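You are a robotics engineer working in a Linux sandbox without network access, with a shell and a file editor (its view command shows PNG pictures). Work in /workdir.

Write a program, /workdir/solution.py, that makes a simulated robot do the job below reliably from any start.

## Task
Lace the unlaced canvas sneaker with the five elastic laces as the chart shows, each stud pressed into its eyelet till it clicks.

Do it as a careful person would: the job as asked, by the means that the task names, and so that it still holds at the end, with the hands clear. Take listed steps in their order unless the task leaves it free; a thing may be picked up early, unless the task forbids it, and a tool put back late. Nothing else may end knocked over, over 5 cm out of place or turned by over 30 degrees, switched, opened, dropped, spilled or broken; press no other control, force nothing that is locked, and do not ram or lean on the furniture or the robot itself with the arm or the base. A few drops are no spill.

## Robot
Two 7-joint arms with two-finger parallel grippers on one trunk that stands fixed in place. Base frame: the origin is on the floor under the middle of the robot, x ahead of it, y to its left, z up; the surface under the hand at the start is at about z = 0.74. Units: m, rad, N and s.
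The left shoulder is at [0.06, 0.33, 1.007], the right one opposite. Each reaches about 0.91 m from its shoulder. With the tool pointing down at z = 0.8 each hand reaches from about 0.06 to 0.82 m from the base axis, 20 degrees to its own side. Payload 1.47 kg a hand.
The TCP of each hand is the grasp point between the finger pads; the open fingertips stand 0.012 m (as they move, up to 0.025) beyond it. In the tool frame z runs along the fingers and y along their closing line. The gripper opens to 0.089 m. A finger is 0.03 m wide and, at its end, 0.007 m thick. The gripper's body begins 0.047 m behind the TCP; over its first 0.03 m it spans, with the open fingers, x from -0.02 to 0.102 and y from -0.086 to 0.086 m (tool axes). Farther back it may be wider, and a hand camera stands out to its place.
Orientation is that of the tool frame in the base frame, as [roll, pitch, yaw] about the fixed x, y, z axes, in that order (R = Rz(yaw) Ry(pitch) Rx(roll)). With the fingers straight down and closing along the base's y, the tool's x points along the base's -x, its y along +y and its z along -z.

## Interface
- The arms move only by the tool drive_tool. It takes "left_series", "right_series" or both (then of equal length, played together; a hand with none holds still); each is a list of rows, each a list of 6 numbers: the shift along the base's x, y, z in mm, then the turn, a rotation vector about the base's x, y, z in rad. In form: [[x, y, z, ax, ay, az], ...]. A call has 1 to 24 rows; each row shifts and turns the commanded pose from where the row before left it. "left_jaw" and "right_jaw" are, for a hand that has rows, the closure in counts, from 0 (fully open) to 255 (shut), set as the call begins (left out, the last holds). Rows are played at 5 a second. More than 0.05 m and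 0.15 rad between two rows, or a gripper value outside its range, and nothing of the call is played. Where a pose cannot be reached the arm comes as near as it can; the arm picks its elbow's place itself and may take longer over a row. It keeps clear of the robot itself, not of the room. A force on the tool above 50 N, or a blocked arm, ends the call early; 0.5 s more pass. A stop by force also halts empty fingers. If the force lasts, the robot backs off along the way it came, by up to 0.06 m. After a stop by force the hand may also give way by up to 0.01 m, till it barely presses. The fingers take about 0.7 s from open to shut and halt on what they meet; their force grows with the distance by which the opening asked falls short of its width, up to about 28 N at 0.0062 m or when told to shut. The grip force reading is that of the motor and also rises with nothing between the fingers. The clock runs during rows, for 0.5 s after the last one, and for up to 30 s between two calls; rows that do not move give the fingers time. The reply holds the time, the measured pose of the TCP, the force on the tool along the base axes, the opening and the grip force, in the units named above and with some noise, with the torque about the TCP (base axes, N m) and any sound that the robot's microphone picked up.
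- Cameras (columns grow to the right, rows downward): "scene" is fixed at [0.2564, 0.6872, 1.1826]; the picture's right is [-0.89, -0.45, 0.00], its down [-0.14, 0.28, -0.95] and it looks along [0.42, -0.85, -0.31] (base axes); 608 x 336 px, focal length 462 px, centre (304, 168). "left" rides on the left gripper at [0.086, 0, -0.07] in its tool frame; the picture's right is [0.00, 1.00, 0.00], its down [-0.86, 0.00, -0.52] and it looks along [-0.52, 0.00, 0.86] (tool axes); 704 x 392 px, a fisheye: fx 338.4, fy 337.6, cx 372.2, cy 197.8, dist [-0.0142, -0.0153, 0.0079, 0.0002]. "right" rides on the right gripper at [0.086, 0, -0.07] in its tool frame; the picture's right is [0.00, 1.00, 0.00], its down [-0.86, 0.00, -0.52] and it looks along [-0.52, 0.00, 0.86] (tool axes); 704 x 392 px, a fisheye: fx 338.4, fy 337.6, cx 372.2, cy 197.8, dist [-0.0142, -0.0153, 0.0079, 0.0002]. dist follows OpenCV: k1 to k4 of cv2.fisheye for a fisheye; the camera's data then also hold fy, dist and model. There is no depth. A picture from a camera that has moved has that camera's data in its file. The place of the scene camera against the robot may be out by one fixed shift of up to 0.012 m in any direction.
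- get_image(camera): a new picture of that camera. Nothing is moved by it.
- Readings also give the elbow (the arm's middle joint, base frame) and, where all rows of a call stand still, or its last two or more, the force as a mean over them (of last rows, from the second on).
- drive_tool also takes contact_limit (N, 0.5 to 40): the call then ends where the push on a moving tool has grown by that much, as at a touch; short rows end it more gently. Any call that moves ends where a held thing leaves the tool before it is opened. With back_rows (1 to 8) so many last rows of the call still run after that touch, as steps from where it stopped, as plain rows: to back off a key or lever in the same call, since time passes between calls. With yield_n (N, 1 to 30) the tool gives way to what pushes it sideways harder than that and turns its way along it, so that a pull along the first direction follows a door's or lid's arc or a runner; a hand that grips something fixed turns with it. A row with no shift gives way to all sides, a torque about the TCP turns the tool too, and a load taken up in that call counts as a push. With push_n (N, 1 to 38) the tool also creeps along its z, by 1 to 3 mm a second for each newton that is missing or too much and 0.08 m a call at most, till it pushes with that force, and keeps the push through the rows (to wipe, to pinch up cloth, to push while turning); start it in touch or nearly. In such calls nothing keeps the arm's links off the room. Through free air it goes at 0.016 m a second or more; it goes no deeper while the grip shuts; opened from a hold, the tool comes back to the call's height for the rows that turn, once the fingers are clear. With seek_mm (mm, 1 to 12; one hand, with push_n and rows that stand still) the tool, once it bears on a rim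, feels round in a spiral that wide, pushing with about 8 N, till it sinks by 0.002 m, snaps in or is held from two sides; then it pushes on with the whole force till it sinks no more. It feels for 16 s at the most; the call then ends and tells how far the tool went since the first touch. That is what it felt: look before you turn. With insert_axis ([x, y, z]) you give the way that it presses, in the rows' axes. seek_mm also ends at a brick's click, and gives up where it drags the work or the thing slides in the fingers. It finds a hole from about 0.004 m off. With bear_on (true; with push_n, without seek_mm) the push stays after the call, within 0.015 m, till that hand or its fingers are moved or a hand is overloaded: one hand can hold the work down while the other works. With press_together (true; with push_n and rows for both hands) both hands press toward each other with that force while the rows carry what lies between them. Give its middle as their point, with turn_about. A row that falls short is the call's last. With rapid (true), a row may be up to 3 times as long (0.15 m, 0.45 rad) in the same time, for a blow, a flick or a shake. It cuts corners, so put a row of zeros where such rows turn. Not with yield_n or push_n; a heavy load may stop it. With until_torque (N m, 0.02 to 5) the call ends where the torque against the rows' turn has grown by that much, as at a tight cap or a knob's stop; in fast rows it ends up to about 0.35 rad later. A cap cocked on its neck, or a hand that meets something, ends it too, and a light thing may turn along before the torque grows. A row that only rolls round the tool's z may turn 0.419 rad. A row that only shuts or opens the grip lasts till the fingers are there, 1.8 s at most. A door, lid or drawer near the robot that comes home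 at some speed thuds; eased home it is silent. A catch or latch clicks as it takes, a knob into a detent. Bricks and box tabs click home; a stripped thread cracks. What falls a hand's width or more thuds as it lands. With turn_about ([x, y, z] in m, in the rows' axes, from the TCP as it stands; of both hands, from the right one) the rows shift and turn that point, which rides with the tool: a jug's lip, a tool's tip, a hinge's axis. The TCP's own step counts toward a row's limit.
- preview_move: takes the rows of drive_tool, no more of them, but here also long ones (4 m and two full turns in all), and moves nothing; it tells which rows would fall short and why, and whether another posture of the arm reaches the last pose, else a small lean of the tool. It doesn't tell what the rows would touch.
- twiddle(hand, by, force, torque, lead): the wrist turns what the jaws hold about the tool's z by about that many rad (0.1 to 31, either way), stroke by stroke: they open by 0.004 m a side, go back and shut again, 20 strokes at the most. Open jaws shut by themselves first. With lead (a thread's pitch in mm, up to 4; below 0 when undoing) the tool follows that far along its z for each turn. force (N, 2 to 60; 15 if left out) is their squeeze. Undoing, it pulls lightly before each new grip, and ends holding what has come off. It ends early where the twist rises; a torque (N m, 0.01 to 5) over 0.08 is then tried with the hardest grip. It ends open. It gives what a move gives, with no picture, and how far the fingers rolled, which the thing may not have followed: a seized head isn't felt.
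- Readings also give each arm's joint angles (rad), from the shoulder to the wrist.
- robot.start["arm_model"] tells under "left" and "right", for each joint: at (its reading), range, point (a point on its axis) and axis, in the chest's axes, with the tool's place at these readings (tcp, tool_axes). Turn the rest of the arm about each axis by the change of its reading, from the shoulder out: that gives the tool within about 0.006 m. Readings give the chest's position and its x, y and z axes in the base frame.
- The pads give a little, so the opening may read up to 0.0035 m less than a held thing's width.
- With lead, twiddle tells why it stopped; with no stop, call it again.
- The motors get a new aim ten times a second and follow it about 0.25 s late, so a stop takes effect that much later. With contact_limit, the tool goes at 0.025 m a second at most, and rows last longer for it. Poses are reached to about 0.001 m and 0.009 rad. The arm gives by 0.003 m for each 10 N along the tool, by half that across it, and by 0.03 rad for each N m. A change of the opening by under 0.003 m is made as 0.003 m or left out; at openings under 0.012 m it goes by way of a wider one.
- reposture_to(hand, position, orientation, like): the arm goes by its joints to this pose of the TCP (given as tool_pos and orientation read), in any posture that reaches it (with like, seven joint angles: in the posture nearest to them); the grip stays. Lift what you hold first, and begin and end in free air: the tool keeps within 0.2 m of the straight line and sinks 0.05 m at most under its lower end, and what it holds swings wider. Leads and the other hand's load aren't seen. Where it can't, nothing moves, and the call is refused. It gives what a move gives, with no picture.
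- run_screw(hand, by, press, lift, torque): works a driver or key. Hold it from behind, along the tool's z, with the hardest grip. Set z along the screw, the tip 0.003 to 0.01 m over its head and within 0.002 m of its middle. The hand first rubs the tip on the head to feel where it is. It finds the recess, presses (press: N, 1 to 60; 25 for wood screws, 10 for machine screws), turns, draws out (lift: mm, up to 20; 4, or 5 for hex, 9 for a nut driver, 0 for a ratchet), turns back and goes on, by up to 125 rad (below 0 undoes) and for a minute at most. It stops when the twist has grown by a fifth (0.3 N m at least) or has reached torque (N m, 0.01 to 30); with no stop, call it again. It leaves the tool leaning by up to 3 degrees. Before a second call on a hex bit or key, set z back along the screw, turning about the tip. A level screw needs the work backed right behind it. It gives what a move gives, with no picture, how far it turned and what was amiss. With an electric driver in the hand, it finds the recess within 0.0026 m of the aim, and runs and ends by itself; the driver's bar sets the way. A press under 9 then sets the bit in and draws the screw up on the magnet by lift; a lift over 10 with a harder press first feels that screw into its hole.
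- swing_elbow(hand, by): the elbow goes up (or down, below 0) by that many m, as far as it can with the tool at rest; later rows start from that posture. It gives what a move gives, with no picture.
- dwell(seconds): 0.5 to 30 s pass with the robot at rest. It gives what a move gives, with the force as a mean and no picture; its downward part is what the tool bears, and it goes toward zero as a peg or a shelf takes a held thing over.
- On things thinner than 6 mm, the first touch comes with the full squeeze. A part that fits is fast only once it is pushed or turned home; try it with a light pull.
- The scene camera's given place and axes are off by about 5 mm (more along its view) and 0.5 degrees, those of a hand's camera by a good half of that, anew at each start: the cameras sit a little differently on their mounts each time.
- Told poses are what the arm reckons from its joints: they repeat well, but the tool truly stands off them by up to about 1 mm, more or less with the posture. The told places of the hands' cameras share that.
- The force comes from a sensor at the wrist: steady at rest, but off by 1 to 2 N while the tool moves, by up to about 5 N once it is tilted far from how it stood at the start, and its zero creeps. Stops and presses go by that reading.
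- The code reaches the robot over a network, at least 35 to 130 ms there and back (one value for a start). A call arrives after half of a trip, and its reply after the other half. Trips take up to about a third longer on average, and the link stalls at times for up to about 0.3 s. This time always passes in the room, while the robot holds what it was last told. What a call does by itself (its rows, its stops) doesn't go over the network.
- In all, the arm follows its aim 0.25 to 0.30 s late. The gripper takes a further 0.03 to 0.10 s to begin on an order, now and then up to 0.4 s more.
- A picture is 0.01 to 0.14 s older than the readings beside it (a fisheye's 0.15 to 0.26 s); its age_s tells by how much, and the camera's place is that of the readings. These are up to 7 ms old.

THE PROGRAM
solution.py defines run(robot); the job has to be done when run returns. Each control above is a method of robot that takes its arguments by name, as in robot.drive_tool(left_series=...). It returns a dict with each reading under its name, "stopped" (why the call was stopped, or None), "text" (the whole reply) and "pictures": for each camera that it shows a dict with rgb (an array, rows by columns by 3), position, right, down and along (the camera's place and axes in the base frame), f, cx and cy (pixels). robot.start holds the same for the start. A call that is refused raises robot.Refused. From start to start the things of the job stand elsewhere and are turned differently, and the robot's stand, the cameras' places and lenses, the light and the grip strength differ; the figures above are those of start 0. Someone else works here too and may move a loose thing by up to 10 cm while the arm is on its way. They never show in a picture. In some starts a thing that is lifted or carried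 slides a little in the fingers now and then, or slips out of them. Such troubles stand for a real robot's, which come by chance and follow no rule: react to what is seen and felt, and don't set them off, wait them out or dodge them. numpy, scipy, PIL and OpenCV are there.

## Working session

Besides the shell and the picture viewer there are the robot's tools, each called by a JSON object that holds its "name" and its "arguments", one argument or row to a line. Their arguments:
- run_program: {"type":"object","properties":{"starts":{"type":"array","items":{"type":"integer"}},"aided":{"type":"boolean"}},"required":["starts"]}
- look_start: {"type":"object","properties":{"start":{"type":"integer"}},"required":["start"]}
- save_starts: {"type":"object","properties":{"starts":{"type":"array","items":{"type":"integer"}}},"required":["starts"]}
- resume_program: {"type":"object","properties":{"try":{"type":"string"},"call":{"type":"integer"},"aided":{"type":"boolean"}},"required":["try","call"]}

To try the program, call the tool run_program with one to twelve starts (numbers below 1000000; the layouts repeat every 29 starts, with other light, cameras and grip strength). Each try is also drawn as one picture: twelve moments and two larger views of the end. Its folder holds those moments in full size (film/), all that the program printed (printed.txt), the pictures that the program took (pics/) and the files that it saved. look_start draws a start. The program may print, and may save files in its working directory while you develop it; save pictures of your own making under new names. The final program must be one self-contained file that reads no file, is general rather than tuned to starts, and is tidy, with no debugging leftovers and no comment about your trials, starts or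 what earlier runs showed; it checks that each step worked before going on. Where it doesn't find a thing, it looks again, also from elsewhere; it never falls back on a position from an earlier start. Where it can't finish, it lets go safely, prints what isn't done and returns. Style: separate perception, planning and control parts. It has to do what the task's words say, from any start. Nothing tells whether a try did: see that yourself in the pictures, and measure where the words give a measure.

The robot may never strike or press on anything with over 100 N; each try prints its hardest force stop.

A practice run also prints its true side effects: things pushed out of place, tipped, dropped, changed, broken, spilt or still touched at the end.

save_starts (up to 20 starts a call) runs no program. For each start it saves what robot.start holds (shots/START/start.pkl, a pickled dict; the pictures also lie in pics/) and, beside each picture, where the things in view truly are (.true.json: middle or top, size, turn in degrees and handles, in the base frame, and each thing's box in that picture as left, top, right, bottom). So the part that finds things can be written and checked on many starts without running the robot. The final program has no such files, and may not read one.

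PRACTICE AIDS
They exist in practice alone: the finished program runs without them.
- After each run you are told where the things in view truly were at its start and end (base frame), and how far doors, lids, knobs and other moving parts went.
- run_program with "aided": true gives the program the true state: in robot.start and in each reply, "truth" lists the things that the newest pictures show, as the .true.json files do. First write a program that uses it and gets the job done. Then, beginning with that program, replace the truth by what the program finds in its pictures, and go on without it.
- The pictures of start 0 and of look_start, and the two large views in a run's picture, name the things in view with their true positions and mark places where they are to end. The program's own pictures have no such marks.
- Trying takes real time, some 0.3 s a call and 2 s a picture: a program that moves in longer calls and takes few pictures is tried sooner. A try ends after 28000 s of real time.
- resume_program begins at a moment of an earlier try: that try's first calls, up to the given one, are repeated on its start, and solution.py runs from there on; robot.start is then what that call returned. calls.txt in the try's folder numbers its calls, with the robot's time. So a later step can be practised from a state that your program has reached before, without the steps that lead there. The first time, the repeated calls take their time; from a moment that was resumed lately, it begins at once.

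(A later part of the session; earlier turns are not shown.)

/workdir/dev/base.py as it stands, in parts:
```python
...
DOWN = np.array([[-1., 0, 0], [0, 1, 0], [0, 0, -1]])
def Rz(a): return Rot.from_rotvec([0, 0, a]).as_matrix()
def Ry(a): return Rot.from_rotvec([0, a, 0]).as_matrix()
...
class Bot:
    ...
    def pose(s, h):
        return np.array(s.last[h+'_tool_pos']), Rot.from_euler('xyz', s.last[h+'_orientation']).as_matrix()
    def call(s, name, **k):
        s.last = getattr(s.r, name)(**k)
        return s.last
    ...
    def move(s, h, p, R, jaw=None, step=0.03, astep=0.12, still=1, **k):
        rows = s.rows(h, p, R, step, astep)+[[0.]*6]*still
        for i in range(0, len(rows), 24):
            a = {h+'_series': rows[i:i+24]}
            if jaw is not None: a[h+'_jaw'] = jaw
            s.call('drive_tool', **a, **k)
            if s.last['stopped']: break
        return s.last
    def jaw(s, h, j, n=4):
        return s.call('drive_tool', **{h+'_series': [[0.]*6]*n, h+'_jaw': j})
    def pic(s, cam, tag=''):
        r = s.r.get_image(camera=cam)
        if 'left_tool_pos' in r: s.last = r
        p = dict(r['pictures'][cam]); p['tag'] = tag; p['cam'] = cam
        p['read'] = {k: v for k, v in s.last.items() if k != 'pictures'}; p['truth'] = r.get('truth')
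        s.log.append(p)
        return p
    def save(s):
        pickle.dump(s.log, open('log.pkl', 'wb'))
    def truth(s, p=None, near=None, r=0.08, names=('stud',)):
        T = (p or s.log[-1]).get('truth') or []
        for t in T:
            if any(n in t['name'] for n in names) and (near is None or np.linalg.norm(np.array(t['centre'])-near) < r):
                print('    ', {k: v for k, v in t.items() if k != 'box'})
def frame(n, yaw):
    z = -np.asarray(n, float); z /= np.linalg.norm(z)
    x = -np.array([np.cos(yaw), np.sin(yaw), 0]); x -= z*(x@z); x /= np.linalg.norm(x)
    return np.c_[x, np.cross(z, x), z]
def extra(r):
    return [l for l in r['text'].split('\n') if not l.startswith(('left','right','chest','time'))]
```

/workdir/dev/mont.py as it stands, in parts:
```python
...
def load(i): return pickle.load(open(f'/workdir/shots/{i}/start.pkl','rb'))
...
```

View /workdir/dev/z.png

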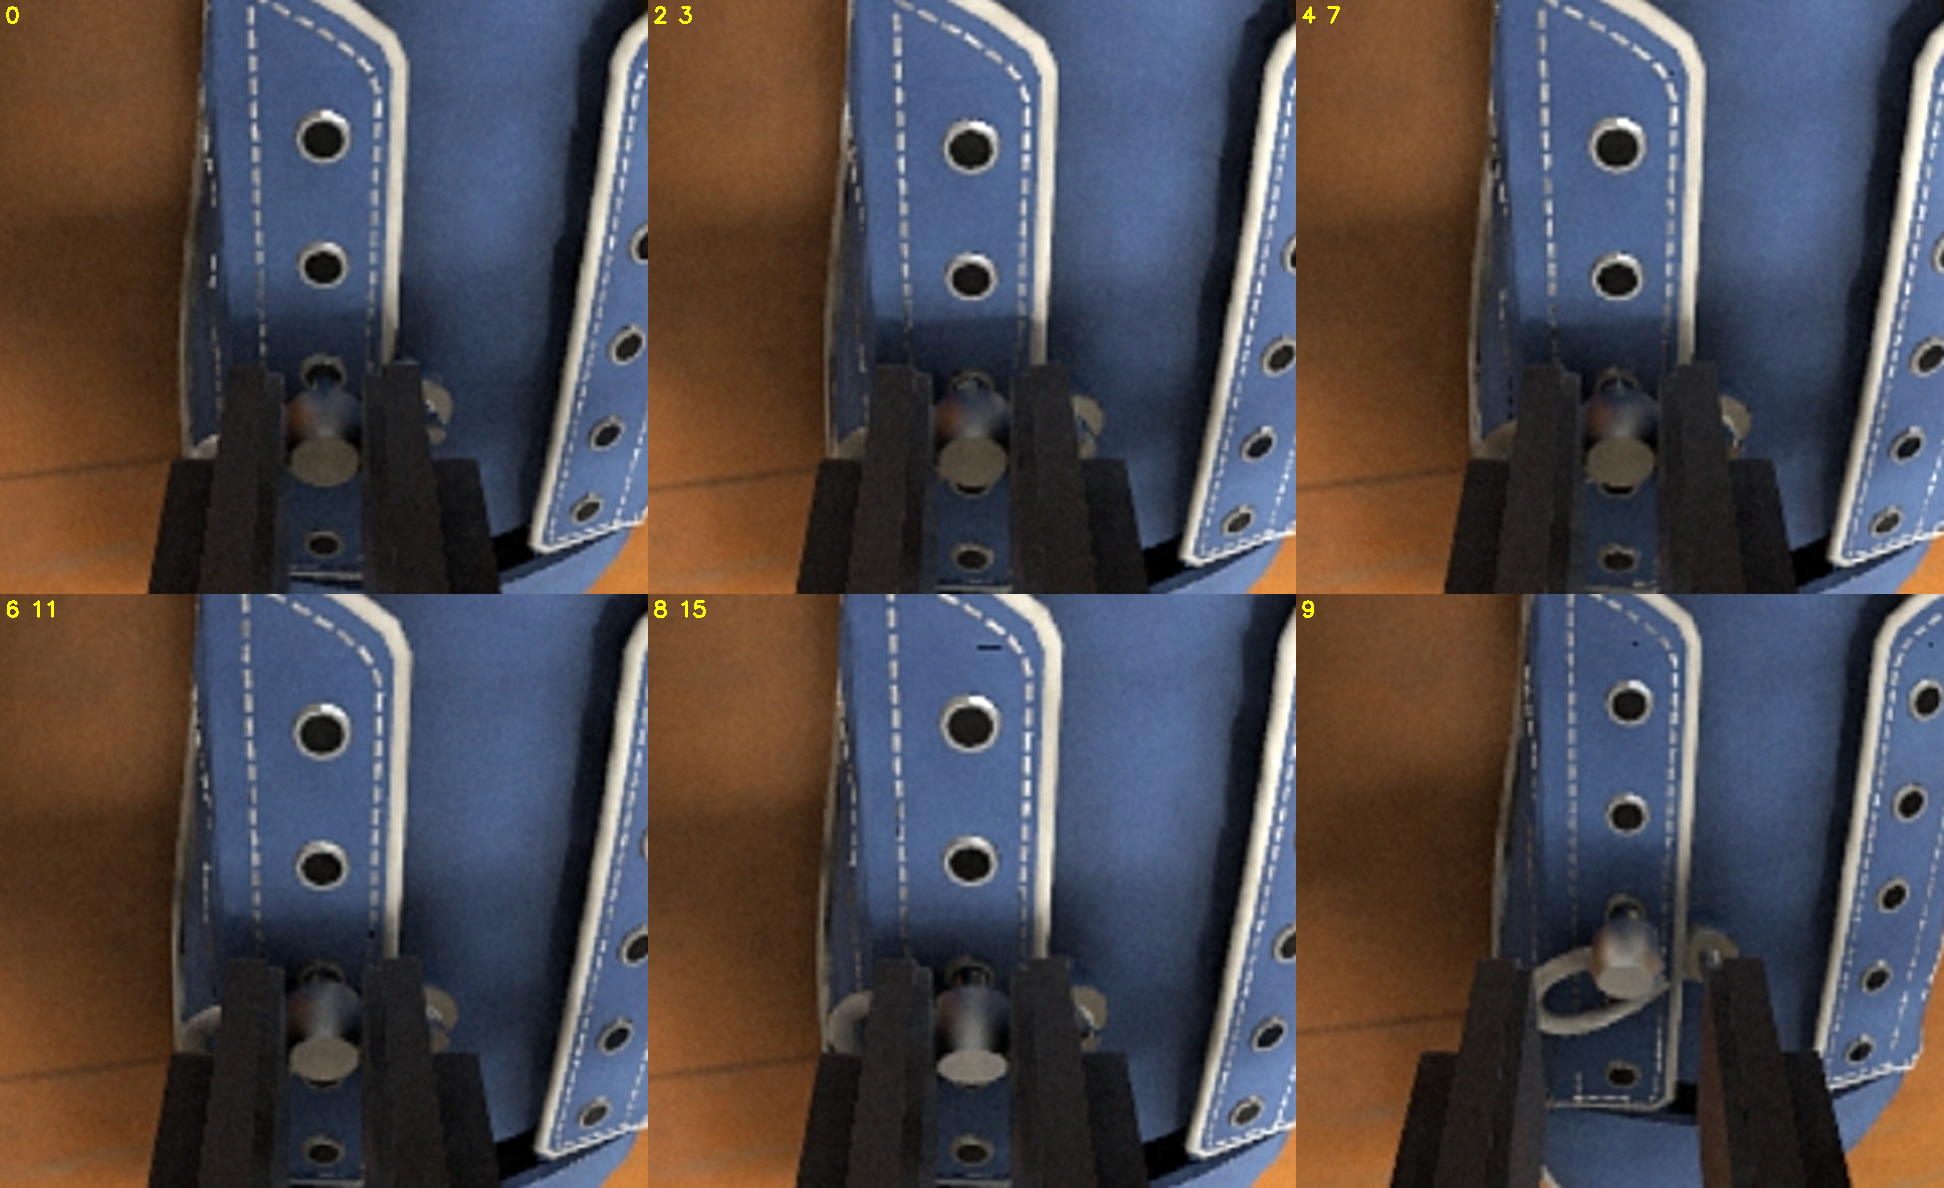

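```bash
cd /workdir; cat > dev/e6.py <<'E'
def run(robot):
    b = Bot(robot)
    h = 'right'
    try:
        tipz = 0.786-0.748
        Rs = Rz(-5*D)
        e = np.array([0.642,-0.074,0.74])+Rs@np.array([0.0592-0.01927*2, -0.0262, 0.0576+0.00307*2])
        n = Rs@np.array([np.tan(9*D), -np.tan(8*D), 1]); n /= np.linalg.norm(n)
        R = frame(n, -5*D)
        def rep(k):
            p1 = R.T@(b.pose(h)[0]-e-n*tipz)*1000
            print(k, b.last['time_s'], p1.round(1), (R.T@b.last['right_wrist_force']).round(1), np.degrees(Rot.from_matrix(R.T@b.pose(h)[1]).as_rotvec()).round(1), b.last['right_finger_gap'], extra(b.last))
            b.pic(h, k); b.truth(near=e+n*0.005, r=0.009)
        b.call('dwell', seconds=0.5)
        b.move(h, e+n*(tipz+0.002)+R@[0.0005,0,0], R, step=0.01, still=3); rep('start')
        b.call('drive_tool', right_series=[[0]*6]*16, push_n=30); rep('push')
        b.call('drive_tool', right_series=[[0]*6]*10, push_n=36); rep('push')
        b.jaw(h, 190); rep('open')
        b.move(h, e+n*(tipz+0.04), R, step=0.01, still=3); rep('away'); b.truth(near=e, r=0.07)
    finally:
        b.save()
E
cat dev/base.py dev/e6.py > solution.py
```

```text
(no output)
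```

{"name": "resume_program", "arguments": {
  "try": "runs/006_start28",
  "call": 12,
  "aided": true
}}

```text
start 28: the program ran to its end; ended at 35 s after 11 calls; force stops 0; side effects: none; picture: runs/008_start28/film.png
truly, at the start (base frame, m): elastic lace middle [0.581, 0.093, 0.758]; lace stud middle [0.577, 0.121, 0.757], turned -103.0 degrees; lace stud middle [0.565, 0.07, 0.757], turned -103.0 degrees; elastic lace middle [0.614, 0.085, 0.758]; lace stud middle [0.61, 0.113, 0.757], turned -103.0 degrees; lace stud middle [0.598, 0.062, 0.757], turned -103.0 degrees; elastic lace middle [0.647, 0.077, 0.758]; lace stud middle [0.644, 0.105, 0.757], turned -103.0 degrees; lace stud middle [0.631, 0.054, 0.757], turned -103.0 degrees; elastic lace middle [0.68, 0.069, 0.758]; lace stud middle [0.677, 0.097, 0.757], turned -103.0 degrees; lace stud middle [0.665, 0.046, 0.757], turned -103.0 degrees; lace stud middle [0.71, 0.089, 0.757], turned -103.0 degrees; lace stud middle [0.698, 0.038, 0.757], turned -103.0 degrees; unlaced canvas sneaker middle [0.642, -0.074, 0.781], turned -95.0 degrees; lace holder middle [0.644, 0.078, 0.748], turned -103.0 degrees
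truly, at the end (base frame, m): elastic lace middle [0.678, -0.107, 0.805]; lace stud middle [0.674, -0.088, 0.801], turned 70.0 degrees; lace stud middle [0.664, -0.104, 0.81], turned -95.0 degrees; elastic lace middle [0.614, 0.085, 0.758]; lace stud middle [0.61, 0.113, 0.757], turned -103.0 degrees; lace stud middle [0.598, 0.062, 0.757], turned -103.0 degrees; elastic lace middle [0.647, 0.077, 0.758]; lace stud middle [0.643, 0.105, 0.757], turned -103.0 degrees; lace stud middle [0.631, 0.054, 0.757], turned -103.0 degrees; elastic lace middle [0.68, 0.069, 0.758]; lace stud middle [0.677, 0.097, 0.757], turned -103.0 degrees; lace stud middle [0.665, 0.046, 0.757], turned -103.0 degrees; elastic lace middle [0.713, 0.061, 0.758]; lace stud middle [0.71, 0.089, 0.757], turned -103.0 degrees; lace stud middle [0.698, 0.038, 0.757], turned -103.0 degrees; unlaced canvas sneaker middle [0.642, -0.074, 0.781], turned -95.0 degrees
start 22.8 [-0.3  0.1 -2.5] [ 0.1  0.1 -0.1] [0.3 0.1 0.4] 0.0116 []
     {'name': 'lace stud', 'centre': [0.662, -0.104, 0.815], 'size': [0.012, 0.012, 0.017], 'yaw': -96.0, 'tilt': 12, 'foot_top_z': [0.805, 0.825]}
push 26.7 [-4.9  0.  11.3] [  7.9  -4.3 -29.7] [ 0.1 -1.4  0.3] 0.0116 []
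     {'name': 'lace stud', 'centre': [0.664, -0.104, 0.809], 'size': [0.012, 0.012, 0.017], 'yaw': -95.0, 'tilt': 30, 'foot_top_z': [0.798, 0.82]}
push 29.5 [-5.   0.1 11.6] [  8.4  -4.5 -35.8] [ 0.  -1.8  0.4] 0.0116 []
     {'name': 'lace stud', 'centre': [0.664, -0.103, 0.809], 'size': [0.012, 0.012, 0.017], 'yaw': -95.0, 'tilt': 31, 'foot_top_z': [0.798, 0.82]}
open 32.2 [-4.7  0.4 10.6] [-0.3  0.9 -1.3] [ 0.2 -2.1  0.5] 0.0228 []
     {'name': 'lace stud', 'centre': [0.664, -0.104, 0.81], 'size': [0.012, 0.012, 0.017], 'yaw': -95.0, 'tilt': 28, 'foot_top_z': [0.799, 0.821]}
away 34.8 [ 5.2 -0.6 -9.2] [ 0.   0.4 -0. ] [-0.   2.5 -0.3] 0.0232 []
     {'name': 'lace stud', 'centre': [0.664, -0.104, 0.81], 'size': [0.012, 0.012, 0.017], 'yaw': -95.0, 'tilt': 27, 'foot_top_z': [0.799, 0.821]}
     {'name': 'lace stud', 'centre': [0.674, -0.088, 0.801], 'size': [0.012, 0.012, 0.017], 'yaw': 70.0, 'tilt': 166, 'foot_top_z': [0.791, 0.812]}
     {'name': 'lace stud', 'centre': [0.664, -0.104, 0.81], 'size': [0.012, 0.012, 0.017], 'yaw': -95.0, 'tilt': 27, 'foot_top_z': [0.799, 0.821]}
```

```bash
cd /workdir; cat > dev/e7.py <<'E'
def run(robot):
    b = Bot(robot)
    data = []
    try:
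        for h, s in (('right', -1), ('left', 1)):
            for k, (x, y, yaw, lean) in enumerate([(0.45,0.1,0,0),(0.62,0.42,0,0),(0.62,0.42,-180,0),(0.7,0.42,-180,35),(0.45,0.05,-180-s*40,35),(0.6,0.42,-180-s*20,20)]):
                R = Rz(yaw*D)@Ry(lean*D)@DOWN
                tip = np.array([x, s*y, 0.74+0.015*np.sin(lean*D)])
                p = tip-R[:,2]*0.0245
                q = b.pose(h)[0]; q[2] = max(q[2], 0.9)
                b.move(h, q, b.pose(h)[1], jaw=255)
                if k == 2: b.move(h, q, Rz(-90*D)@DOWN)
                b.move(h, p+[0,0,0.15], R)
                b.move(h, p+[0,0,0.003], R, still=3)
                for name, rows, kw in [('free', [[0]*6]*3, {}), ('push8', [[0,0,-1,0,0,0]]*9+[[0]*6]*3, {}), ('still', [[0]*6]*3, {}), ('more2', [[0,0,-1,0,0,0]]*2+[[0]*6]*3, {}), ('x2', [[-1,0,0,0,0,0]]*2+[[0]*6]*3, {}), ('y2', [[0,1,0,0,0,0]]*2+[[0]*6]*3, {})]:
                    b.call('drive_tool', **{h+'_series': rows}, **kw)
                    t, Rm = b.pose(h)
                    print(h, k, name, ((t-p)*1000).round(1), (Rot.from_matrix(Rm@R.T).as_rotvec()*1000).round(0), b.last[h+'_wrist_force'], b.last[h+'_torque'], extra(b.last))
                    data.append((h, k, name, p, R, {a: v for a, v in b.last.items() if a != 'pictures'}))
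                b.move(h, p+[0,0,0.05], R)
            b.move(h, [0.45, s*0.35, 0.95], b.pose(h)[1])
    finally:
        pickle.dump(data, open('data.pkl', 'wb'))
E
cat dev/base.py dev/e7.py > solution.py
```

```text
(no output)
```

{"name": "run_program", "arguments": {
  "starts": [22],
  "aided": true
}}

```text
start 22: the program ran to its end; ended at 230 s after 127 calls; force stops 0; side effects: none; picture: runs/009_start22/film.png
truly, at the start (base frame, m): elastic lace middle [0.658, 0.117, 0.758]; lace stud middle [0.653, 0.144, 0.757], turned -99.0 degrees; lace stud middle [0.645, 0.093, 0.757], turned -99.0 degrees; elastic lace middle [0.692, 0.112, 0.758]; lace stud middle [0.686, 0.139, 0.757], turned -99.0 degrees; lace stud middle [0.678, 0.088, 0.757], turned -99.0 degrees; elastic lace middle [0.726, 0.107, 0.758]; lace stud middle [0.72, 0.134, 0.757], turned -99.0 degrees; lace stud middle [0.712, 0.082, 0.757], turned -99.0 degrees; elastic lace middle [0.759, 0.101, 0.758]; lace stud middle [0.754, 0.128, 0.757], turned -99.0 degrees; lace stud middle [0.745, 0.077, 0.757], turned -99.0 degrees; elastic lace middle [0.793, 0.096, 0.758]; lace stud middle [0.787, 0.123, 0.757], turned -99.0 degrees; lace stud middle [0.779, 0.072, 0.757], turned -99.0 degrees; unlaced canvas sneaker middle [0.65, -0.098, 0.781], turned -90.0 degrees
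truly, at the end (base frame, m): elastic lace middle [0.658, 0.117, 0.758]; lace stud middle [0.653, 0.144, 0.757], turned -99.0 degrees; lace stud middle [0.645, 0.093, 0.757], turned -99.0 degrees; elastic lace middle [0.692, 0.112, 0.758]; lace stud middle [0.686, 0.139, 0.757], turned -99.0 degrees; lace stud middle [0.678, 0.088, 0.757], turned -99.0 degrees; elastic lace middle [0.726, 0.107, 0.758]; lace stud middle [0.72, 0.134, 0.757], turned -99.0 degrees; lace stud middle [0.712, 0.082, 0.757], turned -99.0 degrees; elastic lace middle [0.759, 0.101, 0.758]; lace stud middle [0.754, 0.128, 0.757], turned -99.0 degrees; lace stud middle [0.745, 0.077, 0.757], turned -99.0 degrees; elastic lace middle [0.793, 0.096, 0.758]; lace stud middle [0.787, 0.123, 0.757], turned -99.0 degrees; lace stud middle [0.779, 0.072, 0.757], turned -99.0 degrees; laced canvas sneaker middle [0.74, -0.311, 0.781], turned -94.0 degrees
 [ 0.4 -0.5 -0.1] [ 2. -0. -2.] [-6.4, -1.1, 12.2] [0.09, 0.12, 0.02] []
left 1 more2 [ 0.4 -0.5 -0.1] [ 2. -0. -2.] [-8.5, -1.0, 16.1] [0.05, 0.17, 0.0] []
left 1 x2 [ 0.4 -0.5 -0.1] [ 4. -2. -2.] [-2.7, -0.4, 13.5] [0.06, 0.22, 0.01] []
left 1 y2 [ 0.4 -0.5 -0.1] [-1. -2. -2.] [-3.8, -3.3, 14.0] [0.04, 0.2, 0.05] []
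left 2 free [ -2.1   2.  136. ] [-1.000e+00 -0.000e+00  2.669e+03] [0.1, -0.6, 0.2] [0.1, 0.02, 0.0] []
left 2 push8 [ -1.7   2.3 127.5] [-1.000e+00 -0.000e+00  2.669e+03] [0.1, -0.4, 0.3] [0.06, 0.01, 0.0] []
left 2 still [ -1.7   2.3 127.5] [-1.000e+00 -0.000e+00  2.669e+03] [0.2, -0.4, 0.3] [0.06, 0.03, 0.0] []
left 2 more2 [ -1.7   2.4 125.3] [-1.000e+00 -0.000e+00  2.669e+03] [-0.1, -0.6, 0.4] [0.08, -0.01, 0.0] []
left 2 x2 [ -4.4   2.  125.3] [-1.000e+00 -0.000e+00  2.669e+03] [-0.3, -0.6, 0.5] [0.09, -0.04, 0.0] []
left 2 y2 [ -4.1   3.7 125. ] [-1.000e+00 -0.000e+00  2.669e+03] [0.1, -0.3, 0.5] [0.04, 0.02, 0.0] []
left 3 free [-69.8   4.  131. ] [-809.  194. 2560.] [0.0, -0.4, 0.4] [0.06, 0.0, 0.0] []
left 3 push8 [-69.8   3.7 121.9] [-809.  194. 2560.] [0.1, -0.7, 0.3] [0.1, 0.01, 0.0] []
left 3 still [-69.8   3.8 122. ] [-809.  194. 2560.] [-0.1, -0.8, 0.1] [0.11, -0.01, 0.0] []
left 3 more2 [-69.9   3.5 119.9] [-809.  194. 2560.] [-0.1, -0.5, 0.6] [0.07, -0.01, 0.0] []
left 3 x2 [-71.7   3.8 120.1] [-809.  194. 2560.] [-0.3, -0.6, 0.3] [0.08, -0.04, 0.0] []
left 3 y2 [-71.9   6.2 120. ] [-809.  194. 2560.] [-0.1, -0.2, 0.6] [0.03, -0.01, 0.0] []
left 4 free [-0.  -0.1  2.7] [-2.  4. -1.] [-0.3, -0.9, 0.2] [0.11, -0.02, 0.07] []
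left 4 push8 [ 0.1 -0.2 -0.6] [-6. -2. -2.] [-1.3, 2.0, 11.4] [0.16, 0.02, 0.08] []
left 4 still [ 0.1 -0.2 -0.6] [-6. -2. -2.] [-1.2, 2.1, 11.5] [0.14, 0.03, 0.08] []
left 4 more2 [-0.  -0.1 -0.6] [-6. -5. -3.] [-1.6, 2.9, 15.1] [0.18, 0.03, 0.09] []
left 4 x2 [-0.1 -0.1 -0.6] [-8. -8. -2.] [0.8, 1.5, 14.7] [0.17, -0.02, 0.07] []
left 4 y2 [-0.2  0.1 -0.6] [-13. -10.  -4.] [3.4, -3.7, 13.5] [-0.03, -0.13, 0.06] []
left 5 free [0.7 0.1 2.4] [-3. -3.  2.] [0.2, -0.8, 0.1] [0.1, 0.03, 0.04] []
left 5 push8 [ 0.8  0.2 -0.5] [-1. -5.  2.] [-3.0, -0.5, 9.7] [0.11, 0.16, 0.04] []
left 5 still [ 0.8  0.2 -0.5] [-1. -5.  2.] [-3.2, -0.6, 9.5] [0.11, 0.13, 0.06] []
left 5 more2 [ 0.8  0.2 -0.5] [-1. -5.  2.] [-4.4, -0.2, 12.6] [0.09, 0.16, 0.04] []
left 5 x2 [ 0.6  0.2 -0.4] [ -1. -12.   3.] [1.3, -0.4, 11.1] [0.11, 0.02, 0.03] []
left 5 y2 [ 0.5  0.2 -0.4] [ -6. -15.  -0.] [3.2, -3.1, 10.7] [0.05, -0.03, 0.06] []
```

```bash
cd /workdir; head -36 runs/009_start22/printed.txt | cut -c1-110; cat > dev/kin.py <<'E'
import numpy as np, pickle
from scipy.spatial.transform import Rotation as Rot
AM=pickle.load(open('/workdir/shots/0/start.pkl','rb'))['arm_model']
CH=np.array([0,0,1.007])
def fk(h,q,am=AM):
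    m=am[h]; R=np.eye(3); t=np.zeros(3); ax=[]; pt=[]
    for a,p,q0,qi in zip(m['axis'],m['point'],m['at'],q):
        a=np.array(a)/np.linalg.norm(a); p=np.array(p)
        ax.append(R@a); pt.append(R@p+t+CH)
        r=Rot.from_rotvec(a*(qi-q0)).as_matrix()
        t=R@(p-r@p)+t; R=R@r
    return R@m['tcp']+t+CH, R@np.array(m['tool_axes']).T, np.array(ax), np.array(pt)
def jac(h,q,off=0.0):
    p,R,ax,pt=fk(h,q); p=p+R[:,2]*off
    return np.r_[np.cross(ax,p-pt).T,ax.T]
E
cat > dev/fitk.py <<'E'
from kin import *
from scipy.optimize import least_squares,nnls
np.set_printoptions(suppress=True,linewidth=160,precision=2)
d=pickle.load(open('/workdir/runs/009_start22/data.pkl','rb'))
A=[];B=[];tag=[]
for i in range(0,len(d),6):
    h,k,_,p,R,r0=d[i]
    g=lambda r:(np.array(r[h+'_tool_pos']),Rot.from_euler('xyz',r[h+'_orientation']).as_matrix(),np.r_[r[h+'_wrist_force'],r[h+'_torque']])
    t0,R0,F0=g(r0); print(h,k,(fk(h,r0[h+'_joint angles'])[0]-t0)*1000)
    cmd=np.zeros(3)
    for j,c in zip(range(1,6),[(0,0,-9),(0,0,0),(0,0,-2),(-2,0,0),(0,2,0)]):
        r=d[i+j][5]; t,Rm,F=g(r); cmd=cmd+np.array(c)/1000
        if F[2]<3: continue
        J=jac(h,r[h+'_joint angles']); tau=J.T@(F-F0)
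        de=np.r_[t-t0-cmd,Rot.from_matrix(Rm@R0.T).as_rotvec()]
        W=np.array([1,1,1,.1,.1,.1])
        A.append(J*tau*W[:,None]); B.append(de*W); tag.append((h,k,j,(F-F0)[:3]))
        if j in(1,3): print('   ',j,(F-F0)[:3],de*1000,(np.array(r[h+'_joint angles'])-r0[h+'_joint angles'])*1000, tau)
c,_=nnls(np.vstack(A),np.concatenate(B)); print(c*1000,1/np.maximum(c,1e-9))
for a,b,t in zip(A,B,tag):
    if t[2] in (1,5): print(t[:3],b*1000,(a@c)*1000)
E
cd dev; python3 fitk.py
```

```text
right 0 free [0.1 0.  3.2] [ 2. -2. -2.] [0.1, 0.0, 0.2] [-0.01, 0.01, 0.0] []
right 0 push8 [ 0.4  0.1 -0.5] [ 2. -0. -1.] [-4.8, -3.1, 12.0] [-0.07, 0.14, 0.02] []
right 0 still [ 0.4  0.1 -0.5] [ 2. -0. -1.] [-4.7, -3.0, 12.2] [-0.07, 0.17, 0.02] []
right 0 more2 [ 0.4  0.1 -0.5] [ 2. -0. -1.] [-6.7, -4.2, 16.8] [-0.08, 0.19, 0.03] []
right 0 x2 [ 0.4  0.1 -0.5] [ 4. -2. -1.] [-2.2, -2.7, 14.2] [-0.08, 0.21, 0.04] []
right 0 y2 [ 0.4  0.2 -0.5] [-1. -2. -2.] [-1.7, -6.1, 15.3] [-0.14, 0.22, 0.11] []
right 1 free [-0.3  0.5  3.3] [-2. -0.  2.] [0.0, -0.1, 0.0] [0.01, 0.01, 0.0] []
right 1 push8 [-0.1  0.5 -0.6] [-4. -0.  2.] [-5.4, 0.0, 10.1] [0.05, 0.14, 0.01] []
right 1 still [-0.1  0.5 -0.6] [-4. -0.  2.] [-5.3, -0.1, 10.0] [0.07, 0.13, 0.01] []
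right 1 more2 [-0.1  0.5 -0.6] [-4.  2.  2.] [-7.4, 0.1, 13.9] [0.06, 0.19, 0.0] []
right 1 x2 [-0.1  0.5 -0.6] [-4. -0.  2.] [-4.0, -0.1, 12.4] [0.05, 0.17, 0.0] []
right 1 y2 [-0.1  0.6 -0.6] [-7. -2.  2.] [-2.5, -2.4, 11.5] [-0.01, 0.16, 0.05] []
right 2 free [0.1 0.5 2.9] [-5. -0.  6.] [0.0, 0.0, 0.1] [-0.01, 0.01, 0.01] []
right 2 push8 [ 0.4  0.6 -0.4] [-5.  2.  6.] [-5.1, 0.5, 9.5] [0.06, 0.15, 0.01] []
right 2 still [ 0.4  0.6 -0.4] [-5.  2.  6.] [-5.0, 0.6, 9.4] [0.04, 0.15, 0.0] []
right 2 more2 [ 0.4  0.6 -0.4] [-5.  2.  6.] [-7.1, 0.8, 13.1] [0.06, 0.19, 0.01] []
right 2 x2 [ 0.4  0.6 -0.4] [-5. -2.  6.] [-3.2, 1.1, 12.6] [0.06, 0.26, -0.01] []
right 2 y2 [ 0.4  0.7 -0.4] [-9. -2.  5.] [-1.9, -1.2, 11.9] [-0.01, 0.24, 0.05] []
right 3 free [0.5 0.4 2.6] [-1. -2.  0.] [0.1, 0.0, -0.3] [-0.02, -0.02, -0.01] []
right 3 push8 [ 0.4  0.2 -0.8] [-1. -5.  3.] [-4.4, 0.5, 7.8] [0.02, 0.09, 0.02] []
right 3 still [ 0.4  0.2 -0.8] [-1. -5.  3.] [-4.4, 0.5, 7.7] [0.02, 0.08, 0.01] []
right 3 more2 [ 0.5  0.2 -0.8] [-3. -7.  1.] [-5.9, 0.9, 10.6] [0.02, 0.15, -0.01] []
right 3 x2 [ 0.3  0.2 -0.8] [ -3. -12.   1.] [-2.8, 1.1, 10.2] [0.04, 0.03, -0.01] []
right 3 y2 [ 0.3  0.2 -0.9] [ -5. -14.   2.] [-1.4, -0.9, 9.4] [-0.02, -0.02, 0.02] []
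right 4 free [-0.1  0.2  2.1] [-3. -3.  0.] [0.0, -0.2, 0.0] [0.02, -0.01, 0.02] []
right 4 push8 [-0.1  0.3 -0.3] [-2. -8. -0.] [-3.0, -3.5, 14.0] [-0.08, 0.08, -0.02] []
right 4 still [-0.1  0.3 -0.3] [-2. -8.  2.] [-2.9, -3.6, 14.0] [-0.07, 0.1, 0.0] []
right 4 more2 [-0.2  0.3 -0.3] [ -3. -10.   1.] [-3.9, -4.7, 18.8] [-0.12, 0.13, -0.01] []
right 4 x2 [-0.3  0.3 -0.3] [ -3. -13.   2.] [-1.8, -4.6, 17.9] [-0.1, 0.07, 0.0] []
right 4 y2 [-0.2  0.4 -0.3] [ -6. -10.  -1.] [-2.0, -6.7, 18.9] [-0.16, 0.07, 0.04] []
right 5 free [-0.4  0.2  4.3] [ 2. -1.  0.] [0.1, 0.0, 0.1] [0.0, 0.01, 0.01] []
right 5 push8 [-0.2  0.2 -0.6] [1. 1. 0.] [-1.7, -0.7, 7.6] [0.02, 0.13, 0.02] []
right 5 still [-0.2  0.2 -0.6] [1. 1. 0.] [-1.6, -0.8, 7.5] [0.03, 0.14, 0.03] []
right 5 more2 [-0.2  0.2 -0.6] [0. 0. 0.] [-2.7, -0.8, 11.2] [0.02, 0.19, 0.03] []
right 5 x2 [-0.4  0.2 -0.6] [ 0. -5. -1.] [-0.1, -1.1, 11.9] [0.02, 0.09, 0.03] []
right 5 y2 [-0.4  0.3 -0.6] [-3. -7. -2.] [1.3, -3.4, 11.4] [-0.07, 0.08, 0.06] []
right 0 [-0.75  0.8   0.11]
    1 [-4.9 -3.1 11.8] [0.3 0.1 5.3 0.  2.  1. ] [-9. 12.  7. -3.  7. -6. -5.] [-0.06 -3.55 -0.5  -0.59 -0.09  0.66 -0.02]
    3 [-6.8 -4.2 16.6] [0.3 0.1 7.3 0.  2.  1. ] [-9. 12.  7. -5.  7. -6. -5.] [-0.05 -5.07 -0.65 -0.94 -0.11  0.87 -0.03]
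right 1 [-0.24 -0.    0.04]
    1 [-5.4  0.1 10.1] [ 0.2  0.   5.1 -2.  -0.   0. ] [ 5. 11. -5. -5. -7. -4.  3.] [-0.42 -3.76  1.05 -0.96  0.19  0.66 -0.01]
    3 [-7.4  0.2 13.9] [ 0.2  0.   7.1 -2.   2.   0. ] [ 5. 11. -5. -5. -7. -4.  3.] [-0.55 -5.17  1.47 -1.33  0.27  0.9  -0.  ]
right 2 [-0.12  0.3  -0.37]
    1 [-5.1  0.5  9.4] [ 0.3   0.1   5.7  -0.01  2.    0.  ] [ 2.  8. -4. -4. -2. -6.  2.] [-0.18 -3.89  0.26 -0.9   0.07  0.69 -0.  ]
    3 [-7.1  0.8 13. ] [ 0.3   0.1   7.7  -0.01  2.    0.  ] [ 2.  8. -4. -4. -2. -6.  2.] [-0.19 -5.38  0.41 -1.23  0.1   0.95 -0.  ]
right 3 [-0.3  -0.13 -0.15]
    1 [-4.5  0.5  8.1] [-0.1  -0.2   5.6   0.01 -3.    3.  ] [ 2. 11. -4. -3. -2. -9.  0.] [-0.07 -3.83  0.48 -1.21 -0.09 -0.79 -0.  ]
    3 [-6.   0.9 10.9] [ 0.   -0.2   7.6  -1.62 -5.    0.85] [  3.  11.  -4.  -3.  -2. -11.   0.] [ 0.02 -5.13  0.76 -1.61 -0.12 -1.06  0.02]
right 4 [ 0.26 -0.37  0.24]
    1 [-3.  -3.3 14. ] [ 0.    0.1   6.6   0.73 -5.93 -0.3 ] [  7.  14. -11.   2. -21. -16.   7.] [-0.48 -3.24  2.7  -1.49 -0.76 -1.63  0.02]
    3 [-3.9 -4.5 18.8] [-0.1   0.1   8.6  -0.51 -6.99  0.55] [  9.  14. -12.   3. -25. -17.   9.] [-0.68 -4.37  3.6  -2.01 -1.03 -2.2   0.01]
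right 5 [ 0.24 -0.12  0.08]
    1 [-1.8 -0.7  7.5] [ 0.2   0.    4.1  -0.68  1.88  0.  ] [ 5.  5. -9.  2. -8.  6.  4.] [-0.53 -2.56  2.08 -0.81  0.02 -0.49  0.01]
    3 [-2.8 -0.8 11.1] [ 0.2   0.    6.1  -1.73  1.5  -0.41] [  5.   5. -11.   0.  -8.   6.   4.] [-0.67 -3.74  3.11 -1.08  0.08 -0.74  0.01]
left 0 [ 0.2  -0.47  0.18]
    1 [-3.8  3.1 11.7] [ 0.7 -0.4  5.4  0.   0.   0. ] [-4. 12.  3. -4.  2. -7.  0.] [-0.33 -3.87 -0.54 -1.01 -0.05  0.49 -0.01]
    3 [-5.8  4.1 16.1] [ 0.7 -0.4  7.4  0.   0.   0. ] [-4. 12.  5. -4.  2. -7.  0.] [-0.25 -5.28 -0.52 -1.22 -0.06  0.75 -0.01]
left 1 [ 0.1   0.15 -0.06]
    1 [-6.3 -0.4 11.7] [ 0.2  0.2  5.9  1.  -0.   0. ] [ 3.  9. -5. -4. -7. -4.  4.] [-0.35 -4.33  1.33 -1.05  0.24  0.76 -0.  ]
    3 [-8.5 -0.3 15.7] [ 0.2  0.2  7.9  1.  -0.   0. ] [ 5.  9. -5. -4. -7. -4.  4.] [-0.59 -5.84  1.69 -1.46  0.31  1.02 -0.  ]
left 2 [ 0.36 -0.07 -0.14]
left 3 [-0.1  -0.21  0.59]
left 4 [ 0.63  0.19 -0.08]
    1 [-1.   2.9 11.2] [ 0.1  -0.1   5.7  -3.24 -6.42 -0.85] [  0.   2. -12.   0. -19.  -7.   6.] [-0.84  0.    4.62  0.75 -0.78 -1.06  0.  ]
    3 [-1.3  3.8 14.9] [ 0.    0.    7.7  -3.28 -9.   -1.7 ] [ -2.   0. -14.   2. -23.  -9.   6.] [-1.11  0.01  6.15  0.99 -1.05 -1.41  0.  ]
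left 5 [ 0.08 -0.13 -0.12]
    1 [-3.2  0.3  9.6] [ 0.1   0.1   6.1   1.59 -1.64  0.76] [-1.  0. -9.  0. -5. -9.  0.] [-0.46 -1.16  4.19  1.02  0.21 -0.8   0.01]
    3 [-4.6  0.6 12.5] [ 0.1   0.1   8.1   1.59 -1.64  0.76] [ -1.  -1.  -9.   0.  -7. -11.   0.] [-0.75 -1.54  5.42  1.3   0.28 -0.99  0.02]
[ 0.84  2.26  1.98  0.    0.    2.74 35.63] [1.19e+03 4.42e+02 5.04e+02 1.00e+09 1.00e+09 3.64e+02 2.81e+01]
('right', 0, 1) [0.3 0.1 5.3 0.  0.2 0.1] [ 1.11  0.92  3.33  0.54 -0.37 -0.03]
('right', 0, 5) [ 2.3  -1.8   7.3  -0.22  0.   -0.  ] [ 3.47 -0.83  4.84  0.72 -0.8  -0.27]
('right', 1, 1) [ 0.2  0.   5.1 -0.2 -0.   0. ] [ 1.47 -0.49  4.4  -0.48 -0.56  0.16]
('right', 1, 5) [ 2.2 -1.9  7.1 -0.5 -0.2 -0. ] [ 2.32 -2.07  6.1  -0.74 -0.97  0.13]
('right', 2, 1) [ 0.3  0.1  5.7 -0.   0.2  0. ] [ 1.59 -0.5   4.8  -0.27 -0.65  0.03]
('right', 2, 5) [ 2.3 -1.8  7.7 -0.4 -0.2 -0.1] [ 3.16 -1.78  7.64 -0.49 -1.33  0.04]
('right', 3, 1) [-0.1 -0.2  5.6  0.  -0.3  0.3] [ 2.39 -0.3   5.87 -0.3  -1.04  0.05]
('right', 3, 5) [ 1.8  -2.2   7.5  -0.32 -1.2   0.17] [ 3.61 -1.58  9.02 -0.59 -1.69 -0.03]
('right', 4, 1) [ 0.    0.1   6.6   0.07 -0.59 -0.03] [ 1.81  0.85  3.93 -0.01 -1.14  0.04]
('right', 4, 5) [ 1.9  -1.8   8.6  -0.3  -0.78 -0.12] [ 3.73 -0.62  5.36 -0.42 -1.91 -0.03]
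('right', 5, 1) [ 0.2   0.    4.1  -0.07  0.19  0.  ] [ 1.34 -0.31  3.62 -0.35 -0.52  0.06]
('right', 5, 5) [ 2.   -1.9   6.1  -0.5  -0.61 -0.25] [ 2.62 -1.04  6.51 -0.74 -1.08  0.31]
('left', 0, 1) [ 0.7 -0.4  5.4  0.   0.   0. ] [ 1.7  -0.63  3.85 -0.47 -0.58  0.09]
('left', 0, 5) [ 2.7  -2.3   7.4  -0.32 -0.2   0.1 ] [ 3.23 -1.85  6.37 -0.92 -1.23  0.1 ]
('left', 1, 1) [ 0.2  0.2  5.9  0.1 -0.   0. ] [ 1.74  0.37  5.13  0.54 -0.66 -0.17]
('left', 1, 5) [ 2.2  -1.8   7.9  -0.12 -0.2  -0.  ] [ 3.46 -2.2   7.09  0.44 -1.21 -0.41]
('left', 4, 1) [ 0.1  -0.1   5.7  -0.32 -0.64 -0.09] [ 1.96 -1.28  4.67 -0.72 -0.79 -0.03]
('left', 4, 5) [ 1.8  -1.8   7.7  -1.03 -1.48 -0.28] [ 2.48 -3.22  7.83 -1.47 -1.17 -0.22]
('left', 5, 1) [ 0.1   0.1   6.1   0.16 -0.16  0.08] [ 2.23  1.06  5.    0.09 -1.01  0.17]
('left', 5, 5) [ 1.8  -1.9   8.2  -0.3  -1.17 -0.16] [ 4.   -0.41  7.64 -0.31 -1.78  0.07]
```

```bash
cd /workdir; cat > dev/fitk2.py <<'E'
from kin import *
from scipy.optimize import least_squares,nnls
np.set_printoptions(suppress=True,linewidth=160,precision=2)
d=pickle.load(open('/workdir/runs/009_start22/data.pkl','rb'))
rec=[]
for i in range(0,len(d),6):
    h,k,_,p,R,r0=d[i]
    g=lambda r:(np.array(r[h+'_tool_pos']),Rot.from_euler('xyz',r[h+'_orientation']).as_matrix(),np.r_[r[h+'_wrist_force'],r[h+'_torque']])
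    for j0,j,c in [(0,1,(0,0,-9)),(2,3,(0,0,-2)),(3,4,(-2,0,0)),(4,5,(0,2,0))]:
        t0,R0,F0=g(d[i+j0][5]); r=d[i+j][5]; t,Rm,F=g(r)
        if F[2]<3: continue
        rec.append((h,k,j,jac(h,r[h+'_joint angles'],0.0245),Rm,(F-F0)[:3],(t+Rm[:,2]*.0245-t0-R0[:,2]*.0245)-np.array(c)/1000))
def C(x,J,R): return J[:3]@np.diag(x[:7])@J[:3].T+R@np.diag([x[7],x[7],x[8]])@R.T
for use in [(1,),(1,3,4,5)]:
  for cart in (0,1):
    def res(x):
        x=np.r_[x[:7],x[7:]*cart]
        return np.concatenate([np.linalg.solve(C(x,J,R),e*1000)-F for h,k,j,J,R,F,e in rec if j in use]+[(x[:7]-2)*0.05])
    s=least_squares(res,np.r_[np.ones(7)*2,0.1,0.1],bounds=(0,50)); print(use,cart,s.x,np.std(s.fun))
    if use==(1,) and cart: x1=s.x
for h,k,j,J,R,F,e in rec:
    if j in (1,3): print(h,k,j,F,np.linalg.solve(C(s.x,J,R),e*1000),np.linalg.solve(C(x1,J,R),e*1000))
E
cd dev; python3 fitk2.py; cat > e8.py <<'E'
def run(robot):
    b = Bot(robot)
    h = 'right'
    try:
        tipz = 0.786-0.748
        Rs = Rz(-5*D)
        e = np.array([0.642,-0.074,0.74])+Rs@np.array([0.0592-0.01927*2, -0.0262, 0.0576+0.00307*2])
        n = Rs@np.array([np.tan(9*D), -np.tan(8*D), 1]); n /= np.linalg.norm(n)
        R = frame(n, -5*D)
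        def rep(k, pic=True):
            p1 = R.T@(b.pose(h)[0]-e-n*tipz)*1000; F = R.T@b.last['right_wrist_force']
            print(k, b.last['time_s'], p1.round(1), F.round(1), np.degrees(Rot.from_matrix(R.T@b.pose(h)[1]).as_rotvec()).round(1), b.last['right_finger_gap'], extra(b.last))
            if pic: b.pic(h, k); b.truth(near=e+n*0.005, r=0.009)
            return p1, F
        b.call('dwell', seconds=0.5)
        b.move(h, e+n*(tipz+0.002)+R@[0.0005,0,0], R, step=0.01, still=3); p, F = rep('start')
        for k in range(14):
            d = np.array([0.3*3*(k>0)+(0.3-p[0])+F[0]/2, -p[1]+F[1]/2, 3])
            b.call('drive_tool', right_series=[list(R@d/3)+[0,0,0]]*3+[[0]*6]*2); p, F = rep(k)
            if F[2] < -36 or b.last['stopped']: break
        b.jaw(h, 190); rep('open')
        b.move(h, e+n*(tipz+0.07), R, step=0.01, still=3); rep('away'); b.truth(near=e, r=0.07)
    finally:
        b.save()
E
cd ..; cat dev/base.py dev/e8.py > solution.py
```

```text
(1,) 0 [ 5.1   4.26  3.25 48.21  0.   16.5   2.    0.1   0.1 ] 1.6629692192713883
(1,) 1 [0.   0.96 1.08 0.78 3.2  1.48 2.   0.14 0.31] 0.4023312635337073
(1, 3, 4, 5) 0 [ 3.57  4.63  3.55 42.26  0.   11.64  2.    0.1   0.1 ] 1.3346225408002252
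(1, 3, 4, 5) 1 [0.8  0.76 1.05 1.2  4.03 2.25 2.   0.14 0.33] 0.6102249030907939
right 0 1 [-4.9 -3.1 11.8] [-4.3  -2.81 11.75] [-4.41 -3.05 11.76]
right 0 3 [-2.  -1.2  4.6] [-1.81 -1.14  4.53] [-1.9  -1.25  4.54]
right 1 1 [-5.4  0.1 10.1] [-5.03  0.39  9.86] [-5.3   0.24  9.79]
right 1 3 [-2.1  0.2  3.9] [-2.26  0.19  4.01] [-2.45  0.14  3.99]
right 2 1 [-5.1  0.5  9.4] [-5.64  0.99 10.64] [-5.94  1.07 10.47]
right 2 3 [-2.1  0.2  3.7] [-2.17  0.32  3.82] [-2.32  0.33  3.77]
right 3 1 [-4.5  0.5  8.1] [-5.23  0.64  8.44] [-5.05  0.52  8.34]
right 3 3 [-1.5  0.4  2.9] [-1.52  0.2   2.89] [-1.4   0.16  2.86]
right 4 1 [-3.  -3.3 14. ] [-3.69 -2.93 13.44] [-3.16 -3.18 14.02]
right 4 3 [-1.  -1.1  4.8] [-1.3  -1.02  4.12] [-1.18 -1.12  4.29]
right 5 1 [-1.8 -0.7  7.5] [-1.79  0.1   7.44] [-2.05 -0.05  7.38]
right 5 3 [-1.1  0.   3.7] [-1.01  0.02  3.68] [-1.18 -0.07  3.65]
left 0 1 [-3.8  3.1 11.7] [-3.57  2.23 11.18] [-3.52  2.28 11.11]
left 0 3 [-1.9  1.1  4.5] [-1.83  1.12  4.46] [-1.94  1.21  4.46]
left 1 1 [-6.3 -0.4 11.7] [-5.87 -0.29 11.41] [-6.22 -0.03 11.34]
left 1 3 [-2.1  0.1  3.9] [-2.15 -0.18  3.95] [-2.3  -0.13  3.93]
left 4 1 [-1.   2.9 11.2] [-0.92  2.2  10.05] [-1.08  2.31 10.57]
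left 4 3 [-0.4  0.8  3.6] [-0.64  1.23  3.63] [-0.72  1.37  3.82]
left 5 1 [-3.2  0.3  9.6] [-3.31  0.55  9.77] [-3.63  0.39 10.1 ]
left 5 3 [-1.2  0.4  3.1] [-1.2   0.14  3.22] [-1.31  0.06  3.33]
```

{"name": "resume_program", "arguments": {
  "try": "runs/006_start28",
  "call": 12,
  "aided": true
}}

```text
start 28: the program ran to its end; ended at 54 s after 35 calls; force stops 0; side effects: none; picture: runs/010_start28/film.png
truly, at the start (base frame, m): elastic lace middle [0.581, 0.093, 0.758]; lace stud middle [0.577, 0.121, 0.757], turned -103.0 degrees; lace stud middle [0.565, 0.07, 0.757], turned -103.0 degrees; elastic lace middle [0.614, 0.085, 0.758]; lace stud middle [0.61, 0.113, 0.757], turned -103.0 degrees; lace stud middle [0.598, 0.062, 0.757], turned -103.0 degrees; elastic lace middle [0.647, 0.077, 0.758]; lace stud middle [0.644, 0.105, 0.757], turned -103.0 degrees; lace stud middle [0.631, 0.054, 0.757], turned -103.0 degrees; elastic lace middle [0.68, 0.069, 0.758]; lace stud middle [0.677, 0.097, 0.757], turned -103.0 degrees; lace stud middle [0.665, 0.046, 0.757], turned -103.0 degrees; lace stud middle [0.71, 0.089, 0.757], turned -103.0 degrees; lace stud middle [0.698, 0.038, 0.757], turned -103.0 degrees; unlaced canvas sneaker middle [0.642, -0.074, 0.781], turned -95.0 degrees; lace holder middle [0.644, 0.078, 0.748], turned -103.0 degrees
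truly, at the end (base frame, m): elastic lace middle [0.669, -0.107, 0.804]; lace stud middle [0.67, -0.087, 0.802], turned 70.0 degrees; lace stud middle [0.657, -0.102, 0.809], turned -97.0 degrees; elastic lace middle [0.614, 0.085, 0.758]; lace stud middle [0.61, 0.113, 0.757], turned -103.0 degrees; lace stud middle [0.598, 0.062, 0.757], turned -103.0 degrees; elastic lace middle [0.647, 0.077, 0.758]; lace stud middle [0.643, 0.105, 0.757], turned -103.0 degrees; lace stud middle [0.631, 0.054, 0.757], turned -103.0 degrees; elastic lace middle [0.68, 0.069, 0.758]; lace stud middle [0.677, 0.097, 0.757], turned -103.0 degrees; lace stud middle [0.665, 0.046, 0.757], turned -103.0 degrees; elastic lace middle [0.713, 0.061, 0.758]; lace stud middle [0.71, 0.089, 0.757], turned -103.0 degrees; lace stud middle [0.698, 0.038, 0.757], turned -103.0 degrees; unlaced canvas sneaker middle [0.638, -0.073, 0.781], turned -95.0 degrees
: -96.0, 'tilt': 9, 'foot_top_z': [0.801, 0.82]}
6 35.3 [0.9 0.1 5. ] [  1.1  -1.1 -17.2] [-0.3 -0.6  0.4] 0.0116 []
     {'name': 'lace stud', 'centre': [0.661, -0.103, 0.81], 'size': [0.012, 0.012, 0.017], 'yaw': -96.0, 'tilt': 8, 'foot_top_z': [0.8, 0.819]}
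7 37.1 [ 1.1 -0.1  6.4] [ -0.6  -0.2 -18.1] [-0.4 -0.9  0.3] 0.0116 []
     {'name': 'lace stud', 'centre': [0.661, -0.103, 0.81], 'size': [0.012, 0.012, 0.017], 'yaw': -96.0, 'tilt': 8, 'foot_top_z': [0.8, 0.819]}
8 38.9 [ 1.2 -0.3 10.7] [  0.7  -0.  -17.5] [-0.3 -0.9  0.3] 0.0116 []
     {'name': 'lace stud', 'centre': [0.661, -0.103, 0.809], 'size': [0.012, 0.012, 0.017], 'yaw': -96.0, 'tilt': 8, 'foot_top_z': [0.8, 0.819]}
9 40.7 [ 1.3 -0.3 10.8] [  1.8  -0.7 -20. ] [-0.3 -1.   0.4] 0.0116 []
     {'name': 'lace stud', 'centre': [0.661, -0.103, 0.809], 'size': [0.012, 0.012, 0.017], 'yaw': -96.0, 'tilt': 9, 'foot_top_z': [0.8, 0.819]}
10 42.5 [ 1.2 -0.2 11.1] [  3.1  -1.3 -23.9] [-0.3 -1.2  0.4] 0.0116 []
     {'name': 'lace stud', 'centre': [0.661, -0.103, 0.809], 'size': [0.012, 0.012, 0.017], 'yaw': -96.0, 'tilt': 9, 'foot_top_z': [0.8, 0.819]}
11 44.2 [ 1.5 -0.3 11.3] [ -0.5   0.1 -25.4] [-0.4 -1.7  0.3] 0.0116 []
     {'name': 'lace stud', 'centre': [0.661, -0.103, 0.809], 'size': [0.012, 0.012, 0.017], 'yaw': -96.0, 'tilt': 9, 'foot_top_z': [0.8, 0.819]}
12 46.0 [ 1.4  0.  11.5] [  4.3  -1.8 -30.1] [-0.3 -1.7  0.3] 0.0116 []
     {'name': 'lace stud', 'centre': [0.661, -0.103, 0.809], 'size': [0.012, 0.012, 0.017], 'yaw': -96.0, 'tilt': 9, 'foot_top_z': [0.8, 0.819]}
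13 47.8 [ 1.6 -0.  11.6] [  2.6  -0.1 -33. ] [-0.5 -2.1  0.2] 0.0116 []
     {'name': 'lace stud', 'centre': [0.661, -0.103, 0.809], 'size': [0.012, 0.012, 0.017], 'yaw': -96.0, 'tilt': 9, 'foot_top_z': [0.8, 0.819]}
open 50.4 [ 1.9  0.2 11.1] [ 0.2  0.8 -1.6] [-0.2 -2.7  0.3] 0.0228 []
     {'name': 'lace stud', 'centre': [0.661, -0.103, 0.81], 'size': [0.012, 0.012, 0.017], 'yaw': -96.0, 'tilt': 8, 'foot_top_z': [0.8, 0.819]}
away 53.6 [  7.2  -2.3 -41.9] [ 0.4  0.1 -0.4] [0.4 2.9 0.1] 0.022 []
     {'name': 'lace stud', 'centre': [0.657, -0.102, 0.809], 'size': [0.012, 0.012, 0.017], 'yaw': -97.0, 'tilt': 10, 'foot_top_z': [0.8, 0.819]}
     {'name': 'lace stud', 'centre': [0.67, -0.087, 0.802], 'size': [0.012, 0.012, 0.017], 'yaw': 70.0, 'tilt': 173, 'foot_top_z': [0.793, 0.812]}
     {'name': 'lace stud', 'centre': [0.657, -0.102, 0.809], 'size': [0.012, 0.012, 0.017], 'yaw': -97.0, 'tilt': 10, 'foot_top_z': [0.8, 0.819]}
```

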